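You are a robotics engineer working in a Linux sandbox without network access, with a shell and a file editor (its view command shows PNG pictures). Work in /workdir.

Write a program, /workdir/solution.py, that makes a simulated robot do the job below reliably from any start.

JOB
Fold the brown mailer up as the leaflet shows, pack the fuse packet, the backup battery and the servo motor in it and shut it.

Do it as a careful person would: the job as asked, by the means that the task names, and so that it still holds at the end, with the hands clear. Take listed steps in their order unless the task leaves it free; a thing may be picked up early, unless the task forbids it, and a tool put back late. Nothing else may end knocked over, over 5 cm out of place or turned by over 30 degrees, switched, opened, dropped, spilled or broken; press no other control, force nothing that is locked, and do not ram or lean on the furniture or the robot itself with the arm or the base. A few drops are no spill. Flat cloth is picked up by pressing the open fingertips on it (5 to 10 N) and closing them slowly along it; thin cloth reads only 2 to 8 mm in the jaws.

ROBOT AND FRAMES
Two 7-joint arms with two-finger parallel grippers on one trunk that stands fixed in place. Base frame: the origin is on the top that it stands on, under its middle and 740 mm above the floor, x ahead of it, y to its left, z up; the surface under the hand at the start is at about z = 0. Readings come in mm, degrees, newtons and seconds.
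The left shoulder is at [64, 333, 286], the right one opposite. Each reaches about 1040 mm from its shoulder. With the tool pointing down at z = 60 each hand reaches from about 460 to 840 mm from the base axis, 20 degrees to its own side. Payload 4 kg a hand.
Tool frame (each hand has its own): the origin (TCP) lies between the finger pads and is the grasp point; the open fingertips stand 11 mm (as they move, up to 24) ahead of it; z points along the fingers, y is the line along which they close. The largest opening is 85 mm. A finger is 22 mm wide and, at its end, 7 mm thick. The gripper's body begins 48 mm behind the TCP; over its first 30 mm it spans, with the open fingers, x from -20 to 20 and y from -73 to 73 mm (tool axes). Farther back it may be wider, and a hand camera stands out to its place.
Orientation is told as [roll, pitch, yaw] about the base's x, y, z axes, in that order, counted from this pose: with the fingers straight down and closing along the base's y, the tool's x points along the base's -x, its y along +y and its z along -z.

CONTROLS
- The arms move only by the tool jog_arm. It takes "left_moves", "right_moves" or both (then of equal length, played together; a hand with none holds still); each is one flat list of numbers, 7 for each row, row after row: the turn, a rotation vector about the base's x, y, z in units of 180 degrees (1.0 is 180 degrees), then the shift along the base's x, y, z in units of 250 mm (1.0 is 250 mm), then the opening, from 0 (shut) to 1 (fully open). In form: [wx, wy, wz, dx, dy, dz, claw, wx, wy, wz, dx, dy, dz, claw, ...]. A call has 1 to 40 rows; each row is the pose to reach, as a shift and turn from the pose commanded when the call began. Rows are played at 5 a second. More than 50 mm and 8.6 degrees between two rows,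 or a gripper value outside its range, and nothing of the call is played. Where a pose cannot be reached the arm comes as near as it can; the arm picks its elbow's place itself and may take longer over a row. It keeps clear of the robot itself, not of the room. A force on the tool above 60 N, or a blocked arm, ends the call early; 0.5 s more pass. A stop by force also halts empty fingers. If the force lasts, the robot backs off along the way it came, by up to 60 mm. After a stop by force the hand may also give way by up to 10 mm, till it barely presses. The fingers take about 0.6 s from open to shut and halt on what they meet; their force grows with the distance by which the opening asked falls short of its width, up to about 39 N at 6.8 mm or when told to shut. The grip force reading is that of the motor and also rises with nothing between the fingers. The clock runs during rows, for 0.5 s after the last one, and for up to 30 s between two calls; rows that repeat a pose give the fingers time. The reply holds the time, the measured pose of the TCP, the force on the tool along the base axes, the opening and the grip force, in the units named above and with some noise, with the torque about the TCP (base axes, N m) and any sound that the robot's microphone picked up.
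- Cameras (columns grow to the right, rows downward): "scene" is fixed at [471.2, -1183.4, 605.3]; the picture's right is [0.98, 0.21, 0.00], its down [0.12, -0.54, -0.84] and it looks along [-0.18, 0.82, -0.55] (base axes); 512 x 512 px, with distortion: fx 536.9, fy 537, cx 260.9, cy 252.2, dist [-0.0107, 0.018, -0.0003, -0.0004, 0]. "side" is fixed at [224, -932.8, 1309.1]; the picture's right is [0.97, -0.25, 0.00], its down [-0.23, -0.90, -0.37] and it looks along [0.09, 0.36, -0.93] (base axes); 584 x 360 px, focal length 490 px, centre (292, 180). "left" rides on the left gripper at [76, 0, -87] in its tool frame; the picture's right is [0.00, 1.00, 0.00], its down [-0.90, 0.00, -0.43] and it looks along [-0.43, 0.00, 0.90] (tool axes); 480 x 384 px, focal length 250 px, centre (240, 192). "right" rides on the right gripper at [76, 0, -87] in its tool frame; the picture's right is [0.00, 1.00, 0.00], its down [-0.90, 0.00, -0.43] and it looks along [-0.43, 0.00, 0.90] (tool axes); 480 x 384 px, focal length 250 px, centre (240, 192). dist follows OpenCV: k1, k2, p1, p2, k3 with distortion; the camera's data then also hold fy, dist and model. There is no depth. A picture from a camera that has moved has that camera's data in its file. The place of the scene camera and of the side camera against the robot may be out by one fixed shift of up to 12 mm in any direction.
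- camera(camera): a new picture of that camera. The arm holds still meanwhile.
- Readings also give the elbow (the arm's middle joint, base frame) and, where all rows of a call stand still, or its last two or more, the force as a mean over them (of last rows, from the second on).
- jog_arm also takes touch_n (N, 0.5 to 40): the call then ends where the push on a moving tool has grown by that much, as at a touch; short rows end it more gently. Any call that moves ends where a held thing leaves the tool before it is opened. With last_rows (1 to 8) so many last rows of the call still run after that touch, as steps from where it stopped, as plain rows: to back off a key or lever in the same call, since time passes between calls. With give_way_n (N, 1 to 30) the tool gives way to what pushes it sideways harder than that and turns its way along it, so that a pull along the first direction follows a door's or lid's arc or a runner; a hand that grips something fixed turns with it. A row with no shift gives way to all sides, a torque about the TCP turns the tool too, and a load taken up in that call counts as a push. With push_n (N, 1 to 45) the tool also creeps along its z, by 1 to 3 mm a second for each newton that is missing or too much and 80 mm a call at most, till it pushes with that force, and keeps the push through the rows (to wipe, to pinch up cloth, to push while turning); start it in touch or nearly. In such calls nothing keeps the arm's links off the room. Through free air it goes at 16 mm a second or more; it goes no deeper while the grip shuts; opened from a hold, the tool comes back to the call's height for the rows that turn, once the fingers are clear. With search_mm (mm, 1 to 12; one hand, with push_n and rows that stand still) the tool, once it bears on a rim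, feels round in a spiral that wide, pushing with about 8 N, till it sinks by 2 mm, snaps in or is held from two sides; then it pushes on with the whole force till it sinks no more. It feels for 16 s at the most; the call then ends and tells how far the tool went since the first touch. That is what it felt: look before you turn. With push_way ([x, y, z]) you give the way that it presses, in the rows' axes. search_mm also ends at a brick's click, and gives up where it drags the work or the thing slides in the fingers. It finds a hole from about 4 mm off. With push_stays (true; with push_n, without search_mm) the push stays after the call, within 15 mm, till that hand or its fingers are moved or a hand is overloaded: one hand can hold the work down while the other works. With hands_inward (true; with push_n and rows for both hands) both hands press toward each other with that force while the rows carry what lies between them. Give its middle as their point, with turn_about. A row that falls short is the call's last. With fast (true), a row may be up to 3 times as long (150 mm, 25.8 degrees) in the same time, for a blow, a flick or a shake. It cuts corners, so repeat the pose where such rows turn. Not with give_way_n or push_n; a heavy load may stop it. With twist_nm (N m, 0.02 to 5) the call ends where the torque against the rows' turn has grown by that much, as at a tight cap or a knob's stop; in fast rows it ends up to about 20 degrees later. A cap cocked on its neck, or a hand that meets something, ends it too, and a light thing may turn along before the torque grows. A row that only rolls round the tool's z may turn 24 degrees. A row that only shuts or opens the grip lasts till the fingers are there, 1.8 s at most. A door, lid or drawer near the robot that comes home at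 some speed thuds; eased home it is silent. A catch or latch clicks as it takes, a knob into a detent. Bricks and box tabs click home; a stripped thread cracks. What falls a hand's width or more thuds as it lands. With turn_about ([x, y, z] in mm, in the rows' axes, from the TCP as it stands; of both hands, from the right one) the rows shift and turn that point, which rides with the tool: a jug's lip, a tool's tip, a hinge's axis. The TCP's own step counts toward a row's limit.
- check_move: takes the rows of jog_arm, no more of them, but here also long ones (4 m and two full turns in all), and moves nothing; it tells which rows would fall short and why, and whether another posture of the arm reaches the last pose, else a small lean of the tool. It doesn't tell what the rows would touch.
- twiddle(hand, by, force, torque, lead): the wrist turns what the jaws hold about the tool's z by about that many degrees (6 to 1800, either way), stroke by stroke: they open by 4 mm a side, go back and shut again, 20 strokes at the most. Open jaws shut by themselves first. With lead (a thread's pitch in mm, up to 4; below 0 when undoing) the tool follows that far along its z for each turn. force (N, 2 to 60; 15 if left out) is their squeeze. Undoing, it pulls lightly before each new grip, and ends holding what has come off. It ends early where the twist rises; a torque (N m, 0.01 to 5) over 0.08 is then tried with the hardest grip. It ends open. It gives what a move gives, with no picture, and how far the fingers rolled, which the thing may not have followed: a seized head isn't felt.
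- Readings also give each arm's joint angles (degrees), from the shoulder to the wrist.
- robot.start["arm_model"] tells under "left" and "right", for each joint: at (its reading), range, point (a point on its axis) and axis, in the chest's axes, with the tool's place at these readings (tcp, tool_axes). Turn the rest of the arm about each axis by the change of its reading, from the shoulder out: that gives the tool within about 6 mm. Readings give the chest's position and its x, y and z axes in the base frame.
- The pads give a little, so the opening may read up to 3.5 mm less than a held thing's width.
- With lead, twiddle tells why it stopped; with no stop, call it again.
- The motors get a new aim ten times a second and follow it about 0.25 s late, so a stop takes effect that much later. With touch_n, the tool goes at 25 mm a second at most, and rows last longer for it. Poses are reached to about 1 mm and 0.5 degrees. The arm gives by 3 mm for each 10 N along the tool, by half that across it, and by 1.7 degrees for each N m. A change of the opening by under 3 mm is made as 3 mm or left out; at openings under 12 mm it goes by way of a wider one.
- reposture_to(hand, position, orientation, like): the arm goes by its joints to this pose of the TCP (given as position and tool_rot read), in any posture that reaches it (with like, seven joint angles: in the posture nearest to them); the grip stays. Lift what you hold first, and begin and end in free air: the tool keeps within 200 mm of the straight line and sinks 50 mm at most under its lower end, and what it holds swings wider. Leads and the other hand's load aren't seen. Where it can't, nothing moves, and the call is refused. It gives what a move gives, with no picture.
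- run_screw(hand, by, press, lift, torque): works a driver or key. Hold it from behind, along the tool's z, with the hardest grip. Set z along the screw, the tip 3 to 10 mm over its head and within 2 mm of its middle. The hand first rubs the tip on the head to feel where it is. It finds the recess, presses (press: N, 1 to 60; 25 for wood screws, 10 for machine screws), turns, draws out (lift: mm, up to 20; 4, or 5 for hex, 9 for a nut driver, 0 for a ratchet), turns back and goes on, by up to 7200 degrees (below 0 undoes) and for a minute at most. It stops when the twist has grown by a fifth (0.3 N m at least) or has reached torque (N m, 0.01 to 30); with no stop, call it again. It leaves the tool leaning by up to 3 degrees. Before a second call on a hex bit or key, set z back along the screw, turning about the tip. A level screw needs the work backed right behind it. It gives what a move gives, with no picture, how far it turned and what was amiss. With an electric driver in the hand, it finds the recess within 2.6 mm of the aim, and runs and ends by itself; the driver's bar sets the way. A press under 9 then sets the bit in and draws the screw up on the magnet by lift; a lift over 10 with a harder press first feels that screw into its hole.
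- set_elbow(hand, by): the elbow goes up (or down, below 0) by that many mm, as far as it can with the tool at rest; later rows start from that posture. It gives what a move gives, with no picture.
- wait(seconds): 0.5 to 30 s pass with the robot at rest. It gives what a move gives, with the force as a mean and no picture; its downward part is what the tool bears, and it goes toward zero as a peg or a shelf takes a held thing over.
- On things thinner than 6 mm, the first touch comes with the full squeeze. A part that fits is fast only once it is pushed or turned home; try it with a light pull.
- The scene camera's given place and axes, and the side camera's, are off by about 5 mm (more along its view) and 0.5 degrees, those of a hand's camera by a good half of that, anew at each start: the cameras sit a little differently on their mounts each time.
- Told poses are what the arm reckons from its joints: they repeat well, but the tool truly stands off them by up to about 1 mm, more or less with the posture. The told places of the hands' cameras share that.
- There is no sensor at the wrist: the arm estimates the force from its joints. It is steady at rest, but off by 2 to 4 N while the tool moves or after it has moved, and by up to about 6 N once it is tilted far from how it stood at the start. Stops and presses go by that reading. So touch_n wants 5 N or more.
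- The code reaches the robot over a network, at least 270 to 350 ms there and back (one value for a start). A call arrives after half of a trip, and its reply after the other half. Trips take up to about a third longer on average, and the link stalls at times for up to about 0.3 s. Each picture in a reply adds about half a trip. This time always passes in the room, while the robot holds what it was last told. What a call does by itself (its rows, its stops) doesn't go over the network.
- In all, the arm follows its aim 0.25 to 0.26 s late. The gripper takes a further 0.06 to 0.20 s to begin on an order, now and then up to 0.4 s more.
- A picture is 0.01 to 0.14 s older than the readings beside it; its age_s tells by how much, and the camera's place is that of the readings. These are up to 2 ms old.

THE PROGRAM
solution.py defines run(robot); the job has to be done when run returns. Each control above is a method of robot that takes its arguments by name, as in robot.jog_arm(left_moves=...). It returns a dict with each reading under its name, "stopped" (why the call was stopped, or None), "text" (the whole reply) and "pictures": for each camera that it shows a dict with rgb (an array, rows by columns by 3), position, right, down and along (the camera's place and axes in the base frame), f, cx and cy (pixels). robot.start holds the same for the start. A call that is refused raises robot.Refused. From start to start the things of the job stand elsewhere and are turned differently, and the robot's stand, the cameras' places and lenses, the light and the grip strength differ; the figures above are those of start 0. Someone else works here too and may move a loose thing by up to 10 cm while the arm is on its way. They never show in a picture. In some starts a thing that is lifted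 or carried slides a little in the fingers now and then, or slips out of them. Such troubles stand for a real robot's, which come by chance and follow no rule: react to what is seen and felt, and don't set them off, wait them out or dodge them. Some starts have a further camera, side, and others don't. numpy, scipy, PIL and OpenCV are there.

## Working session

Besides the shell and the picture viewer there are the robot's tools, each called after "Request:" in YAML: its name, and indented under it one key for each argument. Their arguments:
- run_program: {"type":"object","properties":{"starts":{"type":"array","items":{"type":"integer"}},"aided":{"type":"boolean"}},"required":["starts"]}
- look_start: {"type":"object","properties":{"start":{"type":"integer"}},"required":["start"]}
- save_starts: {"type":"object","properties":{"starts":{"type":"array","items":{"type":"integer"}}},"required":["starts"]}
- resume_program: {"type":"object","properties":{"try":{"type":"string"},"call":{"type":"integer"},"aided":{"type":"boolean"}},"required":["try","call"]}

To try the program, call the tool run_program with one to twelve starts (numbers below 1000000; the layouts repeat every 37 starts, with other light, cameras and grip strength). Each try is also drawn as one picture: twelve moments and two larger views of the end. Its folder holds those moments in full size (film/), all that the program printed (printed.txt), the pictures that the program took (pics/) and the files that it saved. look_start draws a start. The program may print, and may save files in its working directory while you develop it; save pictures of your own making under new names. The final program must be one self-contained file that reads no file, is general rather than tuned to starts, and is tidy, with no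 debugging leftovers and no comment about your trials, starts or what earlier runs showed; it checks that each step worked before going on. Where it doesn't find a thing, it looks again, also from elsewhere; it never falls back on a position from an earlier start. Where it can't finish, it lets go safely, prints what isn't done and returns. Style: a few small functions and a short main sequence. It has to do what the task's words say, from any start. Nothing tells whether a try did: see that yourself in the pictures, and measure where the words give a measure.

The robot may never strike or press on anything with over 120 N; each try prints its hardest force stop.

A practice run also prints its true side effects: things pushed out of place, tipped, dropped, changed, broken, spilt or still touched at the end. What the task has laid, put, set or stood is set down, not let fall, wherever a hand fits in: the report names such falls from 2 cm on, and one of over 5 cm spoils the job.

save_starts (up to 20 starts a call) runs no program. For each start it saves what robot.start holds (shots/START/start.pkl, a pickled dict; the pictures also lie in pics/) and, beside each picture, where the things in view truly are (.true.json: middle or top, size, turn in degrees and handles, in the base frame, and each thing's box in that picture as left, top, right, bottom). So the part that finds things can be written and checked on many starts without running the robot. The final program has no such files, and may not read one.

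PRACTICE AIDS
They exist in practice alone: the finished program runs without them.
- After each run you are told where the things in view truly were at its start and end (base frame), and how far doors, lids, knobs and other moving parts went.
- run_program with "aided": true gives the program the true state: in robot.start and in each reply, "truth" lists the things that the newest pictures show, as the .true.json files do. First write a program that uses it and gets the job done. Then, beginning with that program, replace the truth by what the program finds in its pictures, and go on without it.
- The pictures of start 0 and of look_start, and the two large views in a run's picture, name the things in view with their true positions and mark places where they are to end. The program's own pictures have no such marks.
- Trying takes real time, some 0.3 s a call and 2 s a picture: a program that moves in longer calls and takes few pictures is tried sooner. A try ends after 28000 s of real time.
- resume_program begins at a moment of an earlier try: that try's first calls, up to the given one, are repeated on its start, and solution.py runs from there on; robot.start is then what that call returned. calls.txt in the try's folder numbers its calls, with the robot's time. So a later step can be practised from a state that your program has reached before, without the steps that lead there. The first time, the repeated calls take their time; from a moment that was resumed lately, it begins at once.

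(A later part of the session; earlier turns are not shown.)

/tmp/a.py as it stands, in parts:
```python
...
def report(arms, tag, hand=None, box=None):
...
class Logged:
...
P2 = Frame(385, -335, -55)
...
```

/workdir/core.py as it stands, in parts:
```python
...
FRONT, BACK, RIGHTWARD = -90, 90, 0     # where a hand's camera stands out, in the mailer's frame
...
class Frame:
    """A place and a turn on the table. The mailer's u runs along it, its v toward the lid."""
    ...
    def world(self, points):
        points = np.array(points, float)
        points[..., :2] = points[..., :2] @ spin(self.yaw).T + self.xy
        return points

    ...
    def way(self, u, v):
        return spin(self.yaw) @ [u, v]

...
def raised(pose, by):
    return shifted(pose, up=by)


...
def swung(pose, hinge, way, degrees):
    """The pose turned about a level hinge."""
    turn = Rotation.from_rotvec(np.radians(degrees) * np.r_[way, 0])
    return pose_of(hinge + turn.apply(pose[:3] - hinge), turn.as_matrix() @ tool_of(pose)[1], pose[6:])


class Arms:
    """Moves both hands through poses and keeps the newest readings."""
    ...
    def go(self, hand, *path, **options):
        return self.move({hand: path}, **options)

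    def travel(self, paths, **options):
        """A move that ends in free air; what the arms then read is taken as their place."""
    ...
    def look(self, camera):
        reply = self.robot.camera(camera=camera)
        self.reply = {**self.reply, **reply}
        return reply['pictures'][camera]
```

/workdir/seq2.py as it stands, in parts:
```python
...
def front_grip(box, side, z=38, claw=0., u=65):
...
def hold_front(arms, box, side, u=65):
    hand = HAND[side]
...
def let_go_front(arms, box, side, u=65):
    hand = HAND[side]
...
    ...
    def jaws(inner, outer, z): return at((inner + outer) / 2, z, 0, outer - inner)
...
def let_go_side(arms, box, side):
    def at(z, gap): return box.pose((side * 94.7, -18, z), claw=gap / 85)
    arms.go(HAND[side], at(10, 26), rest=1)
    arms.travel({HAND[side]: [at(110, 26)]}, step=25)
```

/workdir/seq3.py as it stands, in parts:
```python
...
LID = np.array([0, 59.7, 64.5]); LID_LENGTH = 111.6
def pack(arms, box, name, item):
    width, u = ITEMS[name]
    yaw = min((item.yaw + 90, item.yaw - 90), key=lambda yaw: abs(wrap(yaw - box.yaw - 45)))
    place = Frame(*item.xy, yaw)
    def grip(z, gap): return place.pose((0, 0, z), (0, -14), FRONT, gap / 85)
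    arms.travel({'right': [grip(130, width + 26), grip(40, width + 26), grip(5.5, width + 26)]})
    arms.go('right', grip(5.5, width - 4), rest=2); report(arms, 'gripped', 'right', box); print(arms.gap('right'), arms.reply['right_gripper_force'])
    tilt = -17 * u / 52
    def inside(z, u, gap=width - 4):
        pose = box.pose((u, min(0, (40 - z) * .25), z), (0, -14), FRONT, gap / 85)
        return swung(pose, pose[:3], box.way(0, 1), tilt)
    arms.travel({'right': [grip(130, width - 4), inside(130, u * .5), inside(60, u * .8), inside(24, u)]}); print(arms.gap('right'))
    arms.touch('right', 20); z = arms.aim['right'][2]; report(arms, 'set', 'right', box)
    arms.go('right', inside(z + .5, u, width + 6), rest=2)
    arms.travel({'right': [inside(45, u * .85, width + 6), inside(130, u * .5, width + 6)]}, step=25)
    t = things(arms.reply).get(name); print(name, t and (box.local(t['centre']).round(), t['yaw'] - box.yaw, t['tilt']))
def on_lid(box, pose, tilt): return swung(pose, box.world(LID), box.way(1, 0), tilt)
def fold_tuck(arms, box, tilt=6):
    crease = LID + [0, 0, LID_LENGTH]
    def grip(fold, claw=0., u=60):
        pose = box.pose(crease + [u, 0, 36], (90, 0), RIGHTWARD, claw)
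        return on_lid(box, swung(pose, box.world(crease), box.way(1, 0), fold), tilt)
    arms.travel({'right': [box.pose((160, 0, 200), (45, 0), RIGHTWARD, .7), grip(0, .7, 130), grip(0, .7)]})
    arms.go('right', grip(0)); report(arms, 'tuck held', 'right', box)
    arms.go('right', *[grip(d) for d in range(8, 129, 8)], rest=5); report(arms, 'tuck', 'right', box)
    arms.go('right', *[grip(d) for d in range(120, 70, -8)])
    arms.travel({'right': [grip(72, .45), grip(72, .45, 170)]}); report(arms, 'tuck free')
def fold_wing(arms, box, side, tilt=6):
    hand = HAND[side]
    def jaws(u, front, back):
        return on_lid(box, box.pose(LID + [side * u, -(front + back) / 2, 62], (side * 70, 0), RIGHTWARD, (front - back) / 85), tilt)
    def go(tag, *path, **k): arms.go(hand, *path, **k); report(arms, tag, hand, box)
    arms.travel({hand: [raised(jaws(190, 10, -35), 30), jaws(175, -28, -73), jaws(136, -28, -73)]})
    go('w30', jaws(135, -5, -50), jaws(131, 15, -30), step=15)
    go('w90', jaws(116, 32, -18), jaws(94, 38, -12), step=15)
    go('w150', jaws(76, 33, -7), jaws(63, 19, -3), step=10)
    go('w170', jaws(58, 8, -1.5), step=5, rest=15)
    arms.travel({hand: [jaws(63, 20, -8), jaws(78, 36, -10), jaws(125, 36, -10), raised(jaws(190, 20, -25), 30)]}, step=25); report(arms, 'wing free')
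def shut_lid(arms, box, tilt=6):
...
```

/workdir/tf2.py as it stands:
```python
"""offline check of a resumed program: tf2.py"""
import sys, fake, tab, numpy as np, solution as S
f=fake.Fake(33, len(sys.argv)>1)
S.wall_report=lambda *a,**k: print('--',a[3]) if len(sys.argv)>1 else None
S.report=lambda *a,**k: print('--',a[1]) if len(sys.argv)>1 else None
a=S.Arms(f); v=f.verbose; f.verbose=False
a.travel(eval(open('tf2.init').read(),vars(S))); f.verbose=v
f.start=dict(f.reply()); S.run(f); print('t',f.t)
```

```bash
cd /workdir && python3 - <<'EOF'
s=open('seq3.py').read()
s=s.replace("(0, -14)","(0, -12)").replace("tilt = -17 * u","tilt = -16 * u")
old=s[s.index("def fold_tuck"):s.index("def fold_wing")]
new='''def fold_tuck(arms, box, tilt=6):
    crease = LID + [0, 0, LID_LENGTH]
    def grip(fold, claw=0., u=60):
        pose = box.pose(crease + [-u, 0, 36], (-90, 0), RIGHTWARD, claw)
        return on_lid(box, swung(pose, box.world(crease), box.way(1, 0), fold), tilt)
    arms.travel({'left': [box.pose((-130, 30, 215), (-45, 0), RIGHTWARD, .7), grip(0, .7, 105), grip(0, .7)]})
    arms.go('left', grip(0)); report(arms, 'tuck held', 'left', box)
    arms.go('left', *[grip(d) for d in range(8, 129, 8)], rest=5); report(arms, 'tuck', 'left', box)
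    arms.go('left', *[grip(d) for d in range(120, 70, -8)])
    arms.travel({'left': [grip(72, .3), grip(72, .3, 105), box.pose((-165, -10, 190), (-45, 0), RIGHTWARD, .5)]}); report(arms, 'tuck free')
'''
s=s.replace(old,new)
s=s.replace("-(front + back) / 2, 62], (side * 70, 0)","-(front + back) / 2, 48], (side * 45, 0)")
s=s.replace("[raised(jaws(190, 10, -35), 30), jaws(175, -28, -73), jaws(136, -28, -73)]","[jaws(170, 40, -5), jaws(170, -28, -73), jaws(133, -28, -73)]")
s=s.replace("jaws(135, -5, -50), jaws(131, 15, -30)","jaws(132, -5, -50), jaws(129, 15, -30)")
s=s.replace("jaws(125, 36, -10), raised(jaws(190, 20, -25), 30)]","jaws(125, 36, -10), jaws(170, 40, -5)]")
s+='''P3 = Frame(412, -298, -50)
def carry(arms, box, goal):
    arms.go('right', goal.pose((94.5, -18, 10), claw=5 / 85), step=20)
'''
open('seq3.py','w').write(s)
EOF
cat > res.py <<'EOF'
def run(robot):
    robot = Logged(robot); arms = Arms(robot); box = P2
    arms.aim['left'] = box.pose((-94.7, -18, 12), claw=26 / 85); arms.aim['right'] = box.pose((94.5, -18, 10), claw=5 / 85)
    let_go_side(arms, box, -1); arms.travel({'left': [P3.pose((-230, -20, 140), (-25, 0))]})
    carry(arms, box, P3); box = P3; let_go_side(arms, box, 1); report(arms, 'P3')
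    arms.travel({'right': [box.pose((150, -30, 140))]})
    for name, item in (('fuse packet', Frame(503, -657, -113)), ('backup battery', Frame(641, -555, -105)), ('servo motor', Frame(449, -722, 118))):
        pack(arms, box, name, item)
    arms.look('right'); arms.travel({'right': [box.pose((60, -60, 140), (0, 0), RIGHTWARD)]})
    hold_front(arms, box, 1, 45)
    fold_tuck(arms, box); fold_wing(arms, box, -1); arms.look('scene')
EOF
cat core.py dev.py seq.py seq2.py seq3.py res.py > solution.py
cp solution.py /tmp/a.py; cat >> solution.py <<'EOF'
    let_go_front(arms, box, 1, 45)
    arms.travel({'left': [box.pose((-160, -60, 130), (-25, 0), RIGHTWARD)]}); hold_front(arms, box, -1, 45)
    fold_wing(arms, box, 1)
    arms.travel({'left': [front_grip(box, -1, 38, .5, 45), front_grip(box, -1, 130, .5, 45)]})
    shut_lid(arms, box)
EOF
python3 tf2.py | cut -c1-200; cp /tmp/a.py solution.py
```

```text
32.0 0
32.0
fuse packet None
29.0 0
29.0
backup battery None
37.0 0
37.0
servo motor None
     resync left [ 2.7 -3.2 20.  -0.  -0.   0.   0.   0.   0. ]
t 171.49999999999986
```

```bash
cd /workdir && ls && wc -l core.py dev.py seq.py seq2.py seq3.py res.py solution.py && cat core.py
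```

```text
allfake.py
core.py
dev.py
e1.py
e2.py
e3.py
fake.py
geo.py
lib.py
mont.py
pics
res.py
runs
seq.py
seq1.py
seq2.py
seq3.py
shots
solution.py
start0
tab.py
tf2.init
tf2.py
tryfake.py
v
vis.py
  199 core.py
   34 dev.py
   69 seq.py
   51 seq2.py
   64 seq3.py
   11 res.py
  428 solution.py
  856 total
import re

import numpy as np
import cv2
from scipy.optimize import least_squares
from scipy.spatial.transform import Rotation

BASES = {'left': np.array([60., 330.]), 'right': np.array([60., -330.])}
TOOL_DOWN = np.diag([-1., 1., -1.])
FRONT, BACK, RIGHTWARD = -90, 90, 0     # where a hand's camera stands out, in the mailer's frame


class Unfinished(Exception):
    """A step could not be done."""


def spin(degrees):
    c, s = np.cos(np.radians(degrees)), np.sin(np.radians(degrees))
    return np.array([[c, -s], [s, c]])


def wrap(degrees, span=360):
    return (degrees + span / 2) % span - span / 2


class Frame:
    """A place and a turn on the table. The mailer's u runs along it, its v toward the lid."""

    def __init__(self, x, y, yaw):
        self.xy, self.yaw = np.array([x, y], float), float(yaw)

    def world(self, points):
        points = np.array(points, float)
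        points[..., :2] = points[..., :2] @ spin(self.yaw).T + self.xy
        return points

    def local(self, points):
        points = np.array(points, float)
        points[..., :2] = (points[..., :2] - self.xy) @ spin(self.yaw)
        return points

    def way(self, u, v):
        return spin(self.yaw) @ [u, v]

    def pose(self, at, lean=(0, 0), camera=FRONT, claw=0., spot=(0, 0)):
        """A hand's pose: fingertips, lean of the wrist, heading of the camera, opening, and
        the spot at the fingertips, along the tool's x and y, that is meant."""
        return np.r_[self.world(at), self.way(*lean), self.yaw + camera, claw, spot]


def shifted(pose, way=(0, 0), up=0):
    return pose + np.r_[way, up, np.zeros(6)]


def raised(pose, by):
    return shifted(pose, up=by)


def with_claw(pose, claw):
    return np.r_[pose[:6], claw, pose[7:]]


def finger_reach(claw):
    return 24 - 13 * claw ** 2.2


def tool_of(pose):
    """The TCP's position and axes for a pose."""
    lean = Rotation.from_rotvec(np.radians([-pose[4], pose[3], 0]))
    axes = (lean * Rotation.from_euler('z', pose[5] - 180, degrees=True)).as_matrix() @ TOOL_DOWN
    return pose[:3] - axes @ [*pose[7:], finger_reach(pose[6])], axes


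def pose_of(tips, axes, fingers):
    up = -axes[:, 2]
    lean = up[:2] / max(np.hypot(*up[:2]), 1e-9) * np.degrees(np.arccos(min(up[2], 1.)))
    upright = Rotation.from_rotvec(np.radians([lean[1], -lean[0], 0])).apply(axes[:, 0])
    return np.r_[tips, lean, np.degrees(np.arctan2(upright[1], upright[0])), fingers]


def swung(pose, hinge, way, degrees):
    """The pose turned about a level hinge."""
    turn = Rotation.from_rotvec(np.radians(degrees) * np.r_[way, 0])
    return pose_of(hinge + turn.apply(pose[:3] - hinge), turn.as_matrix() @ tool_of(pose)[1], pose[6:])


class Arms:
    """Moves both hands through poses and keeps the newest readings."""

    def __init__(self, robot):
        self.robot, self.reply = robot, robot.start
        self.aim = {hand: self.measured(hand, [min(1., self.gap(hand) / 85), 0, 0]) for hand in BASES}

    def gap(self, hand):
        return self.reply[hand + '_finger_gap']

    def force(self, hand):
        return np.array(self.reply[hand + '_ft_force'])

    def measured(self, hand, fingers=None):
        claw, *spot = fingers or self.aim[hand][6:]
        turn = Rotation.from_euler('xyz', self.reply[hand + '_tool_rot'], degrees=True)
        axes = turn.as_matrix() @ TOOL_DOWN
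        tips = self.reply[hand + '_position'] + axes @ [*spot, finger_reach(claw)]
        return self.unwound(hand, pose_of(tips, axes, [claw, *spot]))

    @staticmethod
    def unwound(hand, pose):
        """The same pose, counted so that the wrist never turns through its stop on the way there."""
        way = pose[:2] + 5 * pose[3:5] - BASES[hand]
        away = np.degrees(np.arctan2(way[1], way[0]))
        return np.r_[pose[:5], away + wrap(pose[5] - away), pose[6:]]

    def rows(self, paths, step, turn):
        rows = {hand: [self.aim[hand]] for hand in paths}
        for i in range(max(map(len, paths.values()))):
            legs = {hand: (rows[hand][-1], self.unwound(hand, path[min(i, len(path) - 1)]))
                    for hand, path in paths.items()}
            count = 1
            for a, b in legs.values():
                swing = np.hypot(np.linalg.norm(b[3:5] - a[3:5]), b[5] - a[5]) * 1.1
                shift = np.linalg.norm(b[:3] - a[:3]) + np.linalg.norm(b[7:] - a[7:]) + .3 * swing
                count = max(count, int(np.ceil(shift / step)), int(np.ceil(swing / turn)))
            for hand, (a, b) in legs.items():
                rows[hand] += list(np.linspace(a, b, count + 1)[1:])
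        return {hand: poses[1:] for hand, poses in rows.items()}

    def play(self, rows, **options):
        moves = {}
        for hand, poses in rows.items():
            place, axes = tool_of(self.aim[hand])
            moves[hand + '_moves'] = flat = []
            for pose in poses:
                p, a = tool_of(pose)
                row = np.r_[Rotation.from_matrix(a @ axes.T).as_rotvec() / np.pi, (p - place) / 250]
                flat += [float(x) for x in row] + [float(np.clip(pose[6], 0, 1))]
            self.aim[hand] = pose
        self.reply = self.robot.jog_arm(**moves, **options)
        for hand in rows:
            if 'touch_n' in options:
                self.aim[hand] = np.r_[self.aim[hand][:2], self.measured(hand)[2], self.aim[hand][3:]]
            elif self.reply['stopped'] or 'push_n' in options:
                self.aim[hand] = self.measured(hand)
        return self.reply['stopped']

    def move(self, paths, step=40., turn=8., rest=0, **options):
        """Plays the hands' paths together. Tells why the move stopped, or None.
        Card that comes off the fingers, or a load that slips, doesn't end the move."""
        rows = {hand: poses + poses[-1:] * rest for hand, poses in self.rows(paths, step, turn).items()}
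        while all(rows.values()):
            stopped = self.play({hand: poses[:40] for hand, poses in rows.items()}, **options)
            if stopped and 'left the tool' not in self.reply['text']:
                return stopped
            if stopped:
                row = int(re.search(r'stopped in row (\d+)', self.reply['text'])[1])
                rows = self.rows({hand: poses[row - 1:] for hand, poses in rows.items()}, step, turn)
            else:
                rows = {hand: poses[40:] for hand, poses in rows.items()}
        return None

    def go(self, hand, *path, **options):
        return self.move({hand: path}, **options)

    def travel(self, paths, **options):
        """A move that ends in free air; what the arms then read is taken as their place."""
        stopped = self.move(paths, **options)
        for hand in paths:
            off = self.measured(hand) - self.aim[hand]
            if np.linalg.norm(off[:3]) > 1.5 or np.linalg.norm(off[3:6]) > 1:
                print('     resync', hand, off.round(1))
                self.aim[hand] = self.measured(hand)
        if stopped:
            raise Unfinished('a hand met something on its way')

    def touch(self, hand, depth=14):
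        """Goes down until the fingertips, or what they hold, bear on something."""
        return bool(self.go(hand, raised(self.aim[hand], -depth), touch_n=6, step=3.5))

    def pin(self, hand, force=27, brace=(0, 0)):
        """Presses down on what is under the fingertips until this hand moves again.
        The arm's give is allowed for, so that the fingers drag only as hard as brace asks."""
        self.touch(hand)
        along = tool_of(self.aim[hand])[1][:, 2]
        give = 1.2 * np.eye(3) - .6 * np.outer(along, along)
        aside = (give @ [*brace, -force])[:2]
        self.go(hand, shifted(self.aim[hand], aside, -force / 2), step=8, rest=5,
                push_n=force, push_stays=True, push_way=[0, 0, -1])
        self.aim[hand] = shifted(self.aim[hand], aside, -force)

    def unpin(self, hand, *path):
        self.travel({hand: [raised(self.measured(hand), 4), *path]}, step=25)

    def wait(self, seconds):
        self.reply = self.robot.wait(seconds=seconds)

    def look(self, camera):
        reply = self.robot.camera(camera=camera)
        self.reply = {**self.reply, **reply}
        return reply['pictures'][camera]
```

```bash
cd /workdir && cat dev.py seq.py seq2.py seq3.py res.py
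```

```text
np.set_printoptions(precision=1, suppress=True, linewidth=200)
def things(reply): return {x['name']: x for x in (reply.get('truth') or [])}
SEEN = {}
def true_box(arms, default=None):
    m = things(arms.reply).get('brown mailer')
    return Frame(*m['centre'][:2], m['yaw']) if m else default
SHORT = lambda n: ''.join(w[0] for w in n.split()).upper() if n.count(' ') > 1 else n.split()[0]
def report(arms, tag, hand=None, box=None):
    T = things(arms.reply); m = T.get('brown mailer', {})
    s = '%s t%.0f %s %s' % (tag, arms.reply['clock'], [int(v) for v in m.get('centre', [])], m.get('yaw'))
    if m.get('tilt'): s += ' tilt %s' % m['tilt']
    s += ' ' + ' '.join('%s=%.0f' % (SHORT(n[13:]), x['now']) for n, x in sorted(T.items()) if n.startswith('brown mailer ') and abs(x.get('now', 0)) > 1.5)
    if hand:
        F = arms.force(hand); F[:2] = F[:2] @ spin(box.yaw)
        s += ' | %s %s F%s' % (hand[0], box.local(arms.measured(hand)[:3]).round(0).astype(int), F.round(0).astype(int))
        if arms.aim[hand][6] < .3 and arms.gap(hand) > .5: s += ' gap %s' % arms.gap(hand)
    extra = [l for l in arms.reply['text'].split('\n') if not l.startswith(('clock', 'left', 'right', 'chest', 'stopped in row', 'stops so', 'taken')) and l]
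    print(s, *[e[:150] for e in extra])
class Logged:
    def __init__(s, r): s.r = r; s.start = r.start; s.Refused = r.Refused; s.n = 0; s.verbose = False
    def __getattr__(s, name):
        f = getattr(s.r, name)
        def call(**k):
            rep = f(**k); s.n += 1
            extra = [l for l in rep['text'].split('\n') if l and not l.startswith(('clock', 'left_', 'right_', 'chest', 'left ', 'right ', 'stops so far'))]
            if s.verbose: print('   #%d %s' % (s.n, name), {a: b for a, b in k.items() if 'moves' not in a}, rep['text'].replace('\n', ' | '))
            elif (extra or rep['stopped']) and 'left the tool' not in rep['text'] and not ('touch_n' in k and rep['stopped']) and name != 'camera': print('   #%d %s' % (s.n, name), [e[:200] for e in extra])
            return rep
        return call
def wall_report(arms, box, side, tag):
    hand = 'left' if side < 0 else 'right'; T = things(arms.reply); F = arms.force(hand); F[:2] = F[:2] @ spin(box.yaw); p = box.local(arms.measured(hand)[:3])
    m = T.get('brown mailer')
    print(tag, 't%.0f' % arms.reply['clock'], 'box', m and box.local(m['centre']).round(), [round(T['brown mailer ' + n]['now']) if 'brown mailer ' + n in T else None for n in (hand + ' outer wall', hand + ' wall top', hand + ' inner wall', hand + ' front ear', 'front wall', 'back wall', 'lid')], 's,z', round(side * p[0] - 98), round(p[2]), 'F', F.round(), arms.gap(hand),
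          [l[:90] for l in arms.reply['text'].split('\n') if l and not l.startswith(('clock', 'left', 'right', 'chest', 'stops so', 'taken'))] or '')
P1 = Frame(265, -449, -70)
P2 = Frame(385, -335, -55)
def unit(v): return np.asarray(v, float) / np.linalg.norm(v)
def polar(r, degrees): return r * np.cos(np.radians(degrees)), r * np.sin(np.radians(degrees))
def room_lean(box, u, v):
    """A lean along the mailer that keeps the right wrist off its own base."""
    base = box.local(BASES['right'])
    return np.interp(np.hypot(u - base[0], v - base[1]), [200, 290], [20, 0]) * np.sign(u - base[0])
def raise_front(arms, box):
    w = unit(box.local(BASES['left'])); base = box.local(BASES['right']); inward = spin(box.yaw) @ [0, 1]
    u = max((-70, -35, 35, 70), key=lambda u: 3 * min(np.hypot(u - base[0], 126 + base[1]), 290) - u * w[0])
    side = room_lean(box, u, -126)
    L = box.pose((u + 45 * w[0], 35, 16), 35 * w, np.degrees(np.arctan2(w[1], w[0])) - 90)
    def at(s, z, lean=0): return box.pose((u, -57.5 - s, z), (side, -lean), FRONT, spot=(-11, 0))
    def go(tag, *path, **k): arms.go('right', *path, **k); report(arms, tag, 'right', box)
    arms.travel({'right': [raised(at(68, 7), 200), at(68, 7)], 'left': [shifted(L, 60 * unit(L[3:5]), 200), L]})
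    arms.pin('left', brace=-7 * inward); arms.touch('right'); z0 = arms.aim['right'][2]
    push = dict(push_n=17, push_way=[*inward, 0])
    go('edge', at(58, z0), step=3, rest=5, **push)
    p = arms.aim['right']
    box = Frame(*(box.xy + inward * (box.local(p[:3])[1] + 119.5)), box.yaw)
    go('lift', *[shifted(p, inward * (62 - s), z) for s, z in zip(*polar(62, np.arange(3, 46, 3)))], **push)
    arms.travel({'right': [shifted(arms.aim['right'], -25 * inward, -15), at(68, z0 + 4)]}, step=15)
    def arc(d):
        s, z = polar(np.interp(d, [15, 45, 70, 90], [57, 54, 50, 48]), d)
        return at(s + 1.5, np.interp(d, [15, 45, 70, 90], [4, 32, 43, 48]) if d < 90 else z + 2, np.interp(d, [45, 90], [0, 15]))
    go('over', *[arc(d) for d in (*range(15, 60, 5), *range(60, 141, 10), 143)])
    arms.wait(10); report(arms, 'dwell')
    go('free', arc(115), arc(90), at(25, 55, 15), at(25, 95, 5), step=20)
    arms.unpin('left', raised(L, 70), P1.pose((-280, 60, 150), (-30, 0), RIGHTWARD)); report(arms, 'left away')
    return box
def slide(arms, box, goal, at=(75, -57.5)):
    def grip(frame, z, claw): return frame.pose((*at, z), (room_lean(frame, *at), 0), RIGHTWARD, claw)
    arms.travel({'right': [grip(box, 95, .6), grip(box, 38, .6)]})
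    arms.go('right', grip(box, 38, 0.)); report(arms, 'pinched', 'right', box)
    n = int(abs(goal.yaw - box.yaw) // 6) + 1
    arms.go('right', *[grip(Frame(*(box.xy + (goal.xy - box.xy) * t), box.yaw + (goal.yaw - box.yaw) * t), 38, 0.) for t in np.linspace(0, 1, n + 1)[1:]], step=25)
    report(arms, 'slid', 'right', goal)
    if goal is not P2: arms.go('right', grip(goal, 38, .5)); arms.travel({'right': [grip(goal, 100, .5)]})
def raise_back(arms, box):
    L = box.pose((-140, 0, 20), (-35, 0), RIGHTWARD); near = box.pose((-250, 10, 70), (-35, 0), RIGHTWARD)
    def pad(s, z, lean): return box.pose((-40, 57.5 + s, z), (0, lean), RIGHTWARD, .6, (0, -25.5))
    def tip(s, z, lean): return box.pose((-20, 57.5 + s, z), (0, lean), RIGHTWARD, 0, (0, 6))
    def go(tag, *path, **k): arms.go('right', *path, **k); report(arms, tag, 'right', box)
    arms.travel({'left': [near, raised(L, 20), L], 'right': [pad(200, 120, 8), pad(236, 30, 8), pad(236, 9, 8)]})
    arms.pin('left', brace=box.way(0, 3)); arms.touch('right'); z0 = arms.aim['right'][2]; report(arms, 'touch', 'right', box)
    go('edge', pad(225, z0, 8), step=3, rest=1)
    def chord(d): s, z = polar(np.interp(d, [0, 10, 25], [225, 224, 219]), d); return pad(s, z + z0, 8)
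    go('c25', *[chord(d) for d in (*np.arange(1, 11, 1.5), *np.arange(13, 26, 3))])
    go('off', pad(222, 80, 12), pad(236, 50, 20), pad(234, z0 + 3, 25), step=20)
    def face(d):
        lean = np.interp(d, [60, 110], [25, 0]); s, z = polar(227, d); lap = min(18, (z - z0 - 3) / np.cos(np.radians(lean)))
        ds, dz = polar(lap, 90 - lean); return pad(s - ds, z - dz, lean)
    go('p20', *[face(d) for d in range(2, 21, 3)])
    go('p45', *[face(d) for d in range(25, 46, 5)])
    go('p75', *[face(d) for d in range(51, 76, 6)])
    go('p110', *[face(d) for d in range(82, 111, 7)]); arms.look('scene')
    go('off', face(100), face(90), pad(0, 260, 10), tip(150, 240, 25), tip(195, 170, 35), tip(175, 90, 40))
    go('b70', tip(120, 55, 40), tip(50, 46, 40), step=25); go('b90', tip(1.5, 46, 38), step=20, turn=6)
    def arc(d): s, z = polar(46, d); return tip(s + 1.5, z + 2, np.interp(d, [110, 160], [30, 5]))
    go('over', *[arc(d) for d in (100, 110, 120, 130, 140, 150, 158)], step=12)
    arms.wait(12); report(arms, 'dwell')
    go('free', arc(135), arc(115), arc(95), tip(20, 55, 35), tip(90, 90, 30), step=20)
    arms.unpin('left', raised(L, 20), near); arms.travel({'right': [tip(100, 180, 20), tip(100, 280, 0)]}); arms.look('scene'); report(arms, 'back done')
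def run(robot):
    robot = Logged(robot); arms = Arms(robot); box = true_box(arms)
    box = raise_front(arms, box)
    slide(arms, box, P1); arms.look('scene'); report(arms, 'at P1')
    raise_back(arms, true_box(arms, P1))
HAND = {1: 'right', -1: 'left'}
def front_grip(box, side, z=38, claw=0., u=65):
    return box.pose((side * (u + (z - 38) * .4 * (side < 0)), -57.5, z), (-22 * (side < 0), 0), RIGHTWARD, claw)
def hold_front(arms, box, side, u=65):
    hand = HAND[side]
    arms.travel({hand: [front_grip(box, side, 130, .5, u), front_grip(box, side, 38, .5, u)]})
    arms.go(hand, front_grip(box, side, u=u)); report(arms, 'holds', hand, box)
def let_go_front(arms, box, side, u=65):
    hand = HAND[side]
    arms.travel({hand: [front_grip(box, side, 38, .5, u), front_grip(box, side, 130, .5, u), box.pose((side * 190, -20, 140), (side * 25, 0))]})
def fold_ears(arms, box, side, most=155):
    hand = HAND[side]
    for wall in (-1, 1):
        def at(u, v, z, out=35, inward=0): return box.pose((side * u, wall * v, z), (side * out, -wall * inward))
        def arc(d):
            c, s = polar(1, d); off = 1.5 + 11 * abs(c) + 6 * abs(s); r = np.interp(d, [30, 90], [43, 38])
            return at(95 + r * c + off * s, 59 - r * s + off * c, np.interp(d, [110, 145], [15, 10]),
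                      np.interp(d, [45, 90], [45, 38]) if wall > 0 else 35, np.interp(d, [80, 150], [0, 20]))
        arms.travel({hand: [at(175, 0, 30, 37), at(175, 95, 25, 37), at(140, 90, 15, 45)] if wall > 0 else [at(140, 90, 100), at(138, 90, 15)]})
        arms.go(hand, *[arc(d) for d in (*range(0, 91, 15), *range(100, most, 10), most)], step=20, rest=10); report(arms, 'emax', hand, box)
        arms.travel({hand: [arc(135), arc(110), arc(85), at(150, 10, 30, 38)]}, step=20)
def roll_wall(arms, box, side, first=0):
    hand = HAND[side]; inward = box.way(-side, 0)
    def go(tag, *path, **k): arms.go(hand, *path, **k); wall_report(arms, box, side, tag)
    def at(s, z, lean=0, gap=0, y=0, camera=FRONT): return box.pose((side * (98 + s), -18, z), (side * lean, 0), camera, gap / 85, (0, side * y))
    def pad(s, z, lean=5, gap=51): return at(s, z, lean, gap, -gap / 2)
    def tip(s, z, lean): return at(s, z, lean, 0, 7)
    def flat(s, z, lean=0): return at(s, z, lean, camera=FRONT + side * 65)
    def jaws(inner, outer, z): return at((inner + outer) / 2, z, 0, outer - inner)
    if first < 1:
        arms.travel({hand: [pad(138, 50), pad(138, 9)]}); arms.touch(hand); z0 = arms.aim[hand][2]
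        push = dict(push_n=9, push_way=[*inward, 0])
        go('edge', pad(128, z0), step=3, rest=4, **push)
        go('lift', raised(arms.aim[hand], 24), step=3, **push)
        go('curl', *[pad(66 + s, z0 + z - np.interp(d, [25, 90], [0, 10])) for d in range(35, 96, 10) for s, z in [polar(63, d)]], step=20)
        arms.travel({hand: [pad(95, 45), pad(130, 40), pad(140, 75), tip(150, 70, 20), tip(140, 18, 30)]}, step=25); wall_report(arms, box, side, 'rest')
    if first < 2:
        go('swing', tip(100, 16, 40), *[tip(*polar(np.interp(d, [20, 60], [73, 77]), d), np.interp(d, [50, 90], [40, 10])) for d in (12, *range(20, 91, 10))], step=13)
        go('rot', flat(13, 78), flat(-3, 76), step=5)
        go('c', flat(-5, 67), flat(-10, 62), step=3)
        go('e', flat(-15, 58), flat(-19, 54), step=3, rest=20)
        arms.travel({hand: [flat(-10, 75), flat(15, 100), at(75, 100, 20), pad(110, 60, 35, 30), pad(100, 30, 35, 30)]}, step=20); wall_report(arms, box, side, 'rest')
    go('hook', pad(68, 44, 35, 30), pad(45, 53, 35, 30), pad(25, 55, 35, 30), pad(4, 52, 35, 30), step=10)
    go('E', pad(3, 50, 0, 42), jaws(-30, 3, 33), step=8, turn=4)
    go('F', jaws(-27, 2.5, 20), jaws(-20, 2, 16), step=4)
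    go('G', jaws(-17, 1.5, 10), jaws(-14, 1, 4), jaws(-10.5, .5, -1), at(-3.3, -2), step=3.2, rest=3)
    go('up', at(-3.3, 10), step=1.5)
def let_go_side(arms, box, side):
    def at(z, gap): return box.pose((side * 94.7, -18, z), claw=gap / 85)
    arms.go(HAND[side], at(10, 26), rest=1)
    arms.travel({HAND[side]: [at(110, 26)]}, step=25)
ITEMS = {'fuse packet': (36, -52), 'backup battery': (33, 52), 'servo motor': (41, 0)}
LID = np.array([0, 59.7, 64.5]); LID_LENGTH = 111.6
def pack(arms, box, name, item):
    width, u = ITEMS[name]
    yaw = min((item.yaw + 90, item.yaw - 90), key=lambda yaw: abs(wrap(yaw - box.yaw - 45)))
    place = Frame(*item.xy, yaw)
    def grip(z, gap): return place.pose((0, 0, z), (0, -12), FRONT, gap / 85)
    arms.travel({'right': [grip(130, width + 26), grip(40, width + 26), grip(5.5, width + 26)]})
    arms.go('right', grip(5.5, width - 4), rest=2); report(arms, 'gripped', 'right', box); print(arms.gap('right'), arms.reply['right_gripper_force'])
    tilt = -16 * u / 52
    def inside(z, u, gap=width - 4):
        pose = box.pose((u, min(0, (40 - z) * .25), z), (0, -12), FRONT, gap / 85)
        return swung(pose, pose[:3], box.way(0, 1), tilt)
    arms.travel({'right': [grip(130, width - 4), inside(130, u * .5), inside(60, u * .8), inside(24, u)]}); print(arms.gap('right'))
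    arms.touch('right', 20); z = arms.aim['right'][2]; report(arms, 'set', 'right', box)
    arms.go('right', inside(z + .5, u, width + 6), rest=2)
    arms.travel({'right': [inside(45, u * .85, width + 6), inside(130, u * .5, width + 6)]}, step=25)
    t = things(arms.reply).get(name); print(name, t and (box.local(t['centre']).round(), t['yaw'] - box.yaw, t['tilt']))
def on_lid(box, pose, tilt): return swung(pose, box.world(LID), box.way(1, 0), tilt)
def fold_tuck(arms, box, tilt=6):
    crease = LID + [0, 0, LID_LENGTH]
    def grip(fold, claw=0., u=60):
        pose = box.pose(crease + [-u, 0, 36], (-90, 0), RIGHTWARD, claw)
        return on_lid(box, swung(pose, box.world(crease), box.way(1, 0), fold), tilt)
    arms.travel({'left': [box.pose((-130, 30, 215), (-45, 0), RIGHTWARD, .7), grip(0, .7, 105), grip(0, .7)]})
    arms.go('left', grip(0)); report(arms, 'tuck held', 'left', box)
    arms.go('left', *[grip(d) for d in range(8, 129, 8)], rest=5); report(arms, 'tuck', 'left', box)
    arms.go('left', *[grip(d) for d in range(120, 70, -8)])
    arms.travel({'left': [grip(72, .3), grip(72, .3, 105), box.pose((-165, -10, 190), (-45, 0), RIGHTWARD, .5)]}); report(arms, 'tuck free')
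def fold_wing(arms, box, side, tilt=6):
    hand = HAND[side]
    def jaws(u, front, back):
        return on_lid(box, box.pose(LID + [side * u, -(front + back) / 2, 48], (side * 45, 0), RIGHTWARD, (front - back) / 85), tilt)
    def go(tag, *path, **k): arms.go(hand, *path, **k); report(arms, tag, hand, box)
    arms.travel({hand: [jaws(170, 40, -5), jaws(170, -28, -73), jaws(133, -28, -73)]})
    go('w30', jaws(132, -5, -50), jaws(129, 15, -30), step=15)
    go('w90', jaws(116, 32, -18), jaws(94, 38, -12), step=15)
    go('w150', jaws(76, 33, -7), jaws(63, 19, -3), step=10)
    go('w170', jaws(58, 8, -1.5), step=5, rest=15)
    arms.travel({hand: [jaws(63, 20, -8), jaws(78, 36, -10), jaws(125, 36, -10), jaws(170, 40, -5)]}, step=25); report(arms, 'wing free')
def shut_lid(arms, box, tilt=6):
    def point(l, d, tilt):
        c, s = polar(1, tilt); return LID + [25, -l * s - d * c, l * c - d * s]
    def jaws(back, front):
        dv, dz = (back - front)[1:]; gap = np.hypot(dv, dz)
        return box.pose(back, (0, -np.degrees(np.arctan2(dz, dv))), RIGHTWARD, gap / 85, (0, gap / 2))
    def hook(tilt, behind=0): return jaws(point(np.interp(tilt, [20, 55], [90, 62]), -1.5 - behind, tilt), point(99.9, 33, tilt))
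    def press(l, tilt, lean, gap): return box.pose(point(l, -1.5, tilt), (0, -lean), RIGHTWARD, gap / 85, (0, gap / 2))
    def go(tag, *path, **k): arms.go('right', *path, **k); report(arms, tag, 'right', box)
    rim = box.pose((-104, 15, 72), (-22, 0), -155)
    arms.travel({'left': [box.pose((-170, 0, 130), (-22, 0), -155), rim], 'right': [box.pose((25, -57.5, 250), camera=RIGHTWARD, claw=.5), raised(hook(tilt, 15), 75)]})
    arms.pin('left', 20); report(arms, 'rim', 'left', box)
    go('hooked', hook(tilt, 15), hook(tilt + 4), step=15)
    go('t35', *[hook(t) for t in range(tilt + 9, 36, 5)])
    go('t55', *[hook(t) for t in range(40, 56, 5)])
    go('t67', *[hook(t) for t in range(58, 68, 3)])
    go('t78', press(70, 69, 8, 70), press(82, 74, 0, 60), press(90, 79, 0, 50), step=6); arms.look('scene')
    go('t90', press(95, 85, 0, 50), press(95, 91, 0, 50), step=4)
    go('t94', press(95, 95, 0, 50), step=3, rest=10)
    go('off', press(95, 85, 0, 50), press(95, 50, 0, 50), step=8)
    arms.unpin('left', box.pose((-170, 0, 130), (-22, 0), -155)); arms.wait(10); arms.look('scene'); report(arms, 'end')
P3 = Frame(412, -298, -50)
def carry(arms, box, goal):
    arms.go('right', goal.pose((94.5, -18, 10), claw=5 / 85), step=20)
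def run(robot):
    robot = Logged(robot); arms = Arms(robot); box = P2
    arms.aim['left'] = box.pose((-94.7, -18, 12), claw=26 / 85); arms.aim['right'] = box.pose((94.5, -18, 10), claw=5 / 85)
    let_go_side(arms, box, -1); arms.travel({'left': [P3.pose((-230, -20, 140), (-25, 0))]})
    carry(arms, box, P3); box = P3; let_go_side(arms, box, 1); report(arms, 'P3')
    arms.travel({'right': [box.pose((150, -30, 140))]})
    for name, item in (('fuse packet', Frame(503, -657, -113)), ('backup battery', Frame(641, -555, -105)), ('servo motor', Frame(449, -722, 118))):
        pack(arms, box, name, item)
    arms.look('right'); arms.travel({'right': [box.pose((60, -60, 140), (0, 0), RIGHTWARD)]})
    hold_front(arms, box, 1, 45)
    fold_tuck(arms, box); fold_wing(arms, box, -1); arms.look('scene')
```

Request:
resume_program:
  try: "runs/046_start33"
  call: 95
  aided: true

```text
start 33: the program crashed; ended at 312 s after 10 calls; force stops 1, the hardest at 60 N; side effects: sp fuses is still touched; picture: runs/047_start33/film.png
truly, at the start (base frame, mm): brown mailer middle [318.0, -444.0, 2.0], turned -69.0 degrees; fuse packet middle [503.0, -657.0, 9.0], turned -113.0 degrees; brown mailer inside top [322.0, -442.0, 3.0], turned -69.0 degrees; backup battery middle [641.0, -555.0, 9.0], turned -105.0 degrees; servo motor middle [449.0, -722.0, 9.0], turned 118.0 degrees; leaflet middle [607.0, -165.0, 133.0], turned -42.0 degrees; brown mailer right back ear middle [443.0, -526.0, 2.0], turned to 0.0 degrees (shut 90.0, open 0.0); brown mailer right lid wing middle [523.0, -485.0, 2.0], turned to 0.0 degrees (shut 90.0, open 0.0); brown mailer right outer wall middle [364.0, -565.0, 2.0], turned to -0.0 degrees (shut 90.0, open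 0.0); brown mailer back wall middle [402.0, -412.0, 2.0], turned to -0.0 degrees (shut 90.0, open 0.0); brown mailer right wall top middle [376.0, -598.0, 2.0], turned to 0.0 degrees (shut 90.0, open 0.0); brown mailer lid middle [484.0, -382.0, 2.0], turned to -0.0 degrees (shut 90.0, open 0.0); brown mailer right inner wall middle [388.0, -630.0, 2.0], turned to 0.0 degrees (shut 90.0, open 0.0); brown mailer right front ear middle [278.0, -587.0, 2.0], turned to -0.0 degrees (shut 90.0, open 0.0); brown mailer tuck flap middle [562.0, -352.0, 2.0], turned to -0.0 degrees (shut 90.0, open 0.0); brown mailer front wall middle [235.0, -475.0, 2.0], turned to 0.0 degrees (shut 90.0, open 0.0)
truly, at the end (base frame, mm): brown mailer middle [412.0, -299.0, 2.0], turned -50.0 degrees; fuse packet middle [389.0, -280.0, 35.0], turned -139.0 degrees; brown mailer inside top [415.0, -296.0, 3.0], turned -50.0 degrees; backup battery middle [641.0, -555.0, 9.0], turned -105.0 degrees; servo motor middle [449.0, -722.0, 9.0], turned 118.0 degrees; brown mailer left front ear middle [326.0, -247.0, 32.0], turned to 89.5 degrees (shut 90.0, open 0.0); brown mailer left outer wall middle [348.0, -224.0, 33.0], turned to 89.6 degrees (shut 90.0, open 0.0); brown mailer left wall top middle [350.0, -226.0, 65.0], turned to 82.2 degrees (shut 90.0, open 0.0); brown mailer left inner wall middle [353.0, -229.0, 34.0], turned to 97.1 degrees (shut 90.0, open 0.0); brown mailer front wall middle [368.0, -336.0, 33.0], turned to 89.9 degrees (shut 90.0, open 0.0); brown mailer back wall middle [456.0, -261.0, 33.0], turned to 89.2 degrees (shut 90.0, open 0.0); brown mailer lid middle [451.0, -266.0, 120.0], turned to 8.3 degrees (shut 90.0, open 0.0); brown mailer left lid wing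 middle [379.0, -182.0, 120.0], turned to -0.3 degrees (shut 90.0, open 0.0); brown mailer right inner wall middle [471.0, -368.0, 35.0], turned to 99.5 degrees (shut 90.0, open 0.0); brown mailer right wall top middle [474.0, -371.0, 65.0], turned to 79.7 degrees (shut 90.0, open 0.0); brown mailer right outer wall middle [476.0, -374.0, 33.0], turned to 89.6 degrees (shut 90.0, open 0.0)
truly, parts that move: brown mailer right back ear turns from 90 (shut) to 0 (open) degrees: 0 at the start, 0 to 89.6 on the way, 89.5 at the end; brown mailer right lid wing turns from 90 (shut) to 0 (open) degrees: 0 at the start, 0 to 0 on the way, -0 at the end; brown mailer right outer wall turns from 90 (shut) to 0 (open) degrees: -0 at the start, -0 to 89.9 on the way, 89.6 at the end; brown mailer back wall turns from 90 (shut) to 0 (open) degrees: -0 at the start, -0 to 89.2 on the way, 89.2 at the end; brown mailer right wall top turns from 90 (shut) to 0 (open) degrees: 0 at the start, 0 to 80.4 on the way, 79.7 at the end; brown mailer lid turns from 90 (shut) to 0 (open) degrees: -0 at the start, -0 to 8.3 on the way, 8.3 at the end; brown mailer right inner wall turns from 90 (shut) to 0 (open) degrees: 0 at the start, 0 to 100 on the way, 99.5 at the end; brown mailer right front ear turns from 90 (shut) to 0 (open) degrees: -0 at the start, -0 to 89.6 on the way, 89.5 at the end
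     resync left [  65.6 -130.2  -30.1   15.5  -18.5   -4.9    0.     0.     0. ]
P3 t301 [412, -298, 2] -50.0 LFE=90 LIW=99 LOW=90 LWT=80 RBE=90 RFE=90 RIW=100 ROW=90 RWT=80
     resync right [ 0.2 -1.4 -0.6  0.1 -0.1 -0.1  0.   0.   0. ]
gripped t307 [412, -298, 2] -50.0 back=89 front=90 LFE=90 LIW=99 LOW=90 LWT=80 lid=8 RFE=90 RWT=80 | r [ 333 -161    6] F[ 0  1 -1]
36.0 15.0
   #10 jog_arm ['stopped in row 17 (left hand): the force on the tool passed its limit at 60 N (the readings are from after the stop) (hand on the other arm); the commanded pose is now the measured one']
Traceback (most recent call last):
  File "solution.py", line 425, in run
    pack(arms, box, name, item)
    ~~~~^^^^^^^^^^^^^^^^^^^^^^^
  File "solution.py", line 367, in pack
    arms.travel({'right': [grip(130, width - 4), inside(130, u * .5), inside(60, u * .8), inside(24, u)]}); print(arms.gap('right'))
    ~~~~~~~~~~~^^^^^^^^^^^^^^^^^^^^^^^^^^^^^^^^^^^^^^^^^^^^^^^^^^^^^^^^^^^^^^^^^^^^^^^^^^^^^^^^^^^^^^^^^^^
  File "solution.py", line 173, in travel
    raise Unfinished('a hand met something on its way')
<run_path>.Unfinished: a hand met something on its way
```

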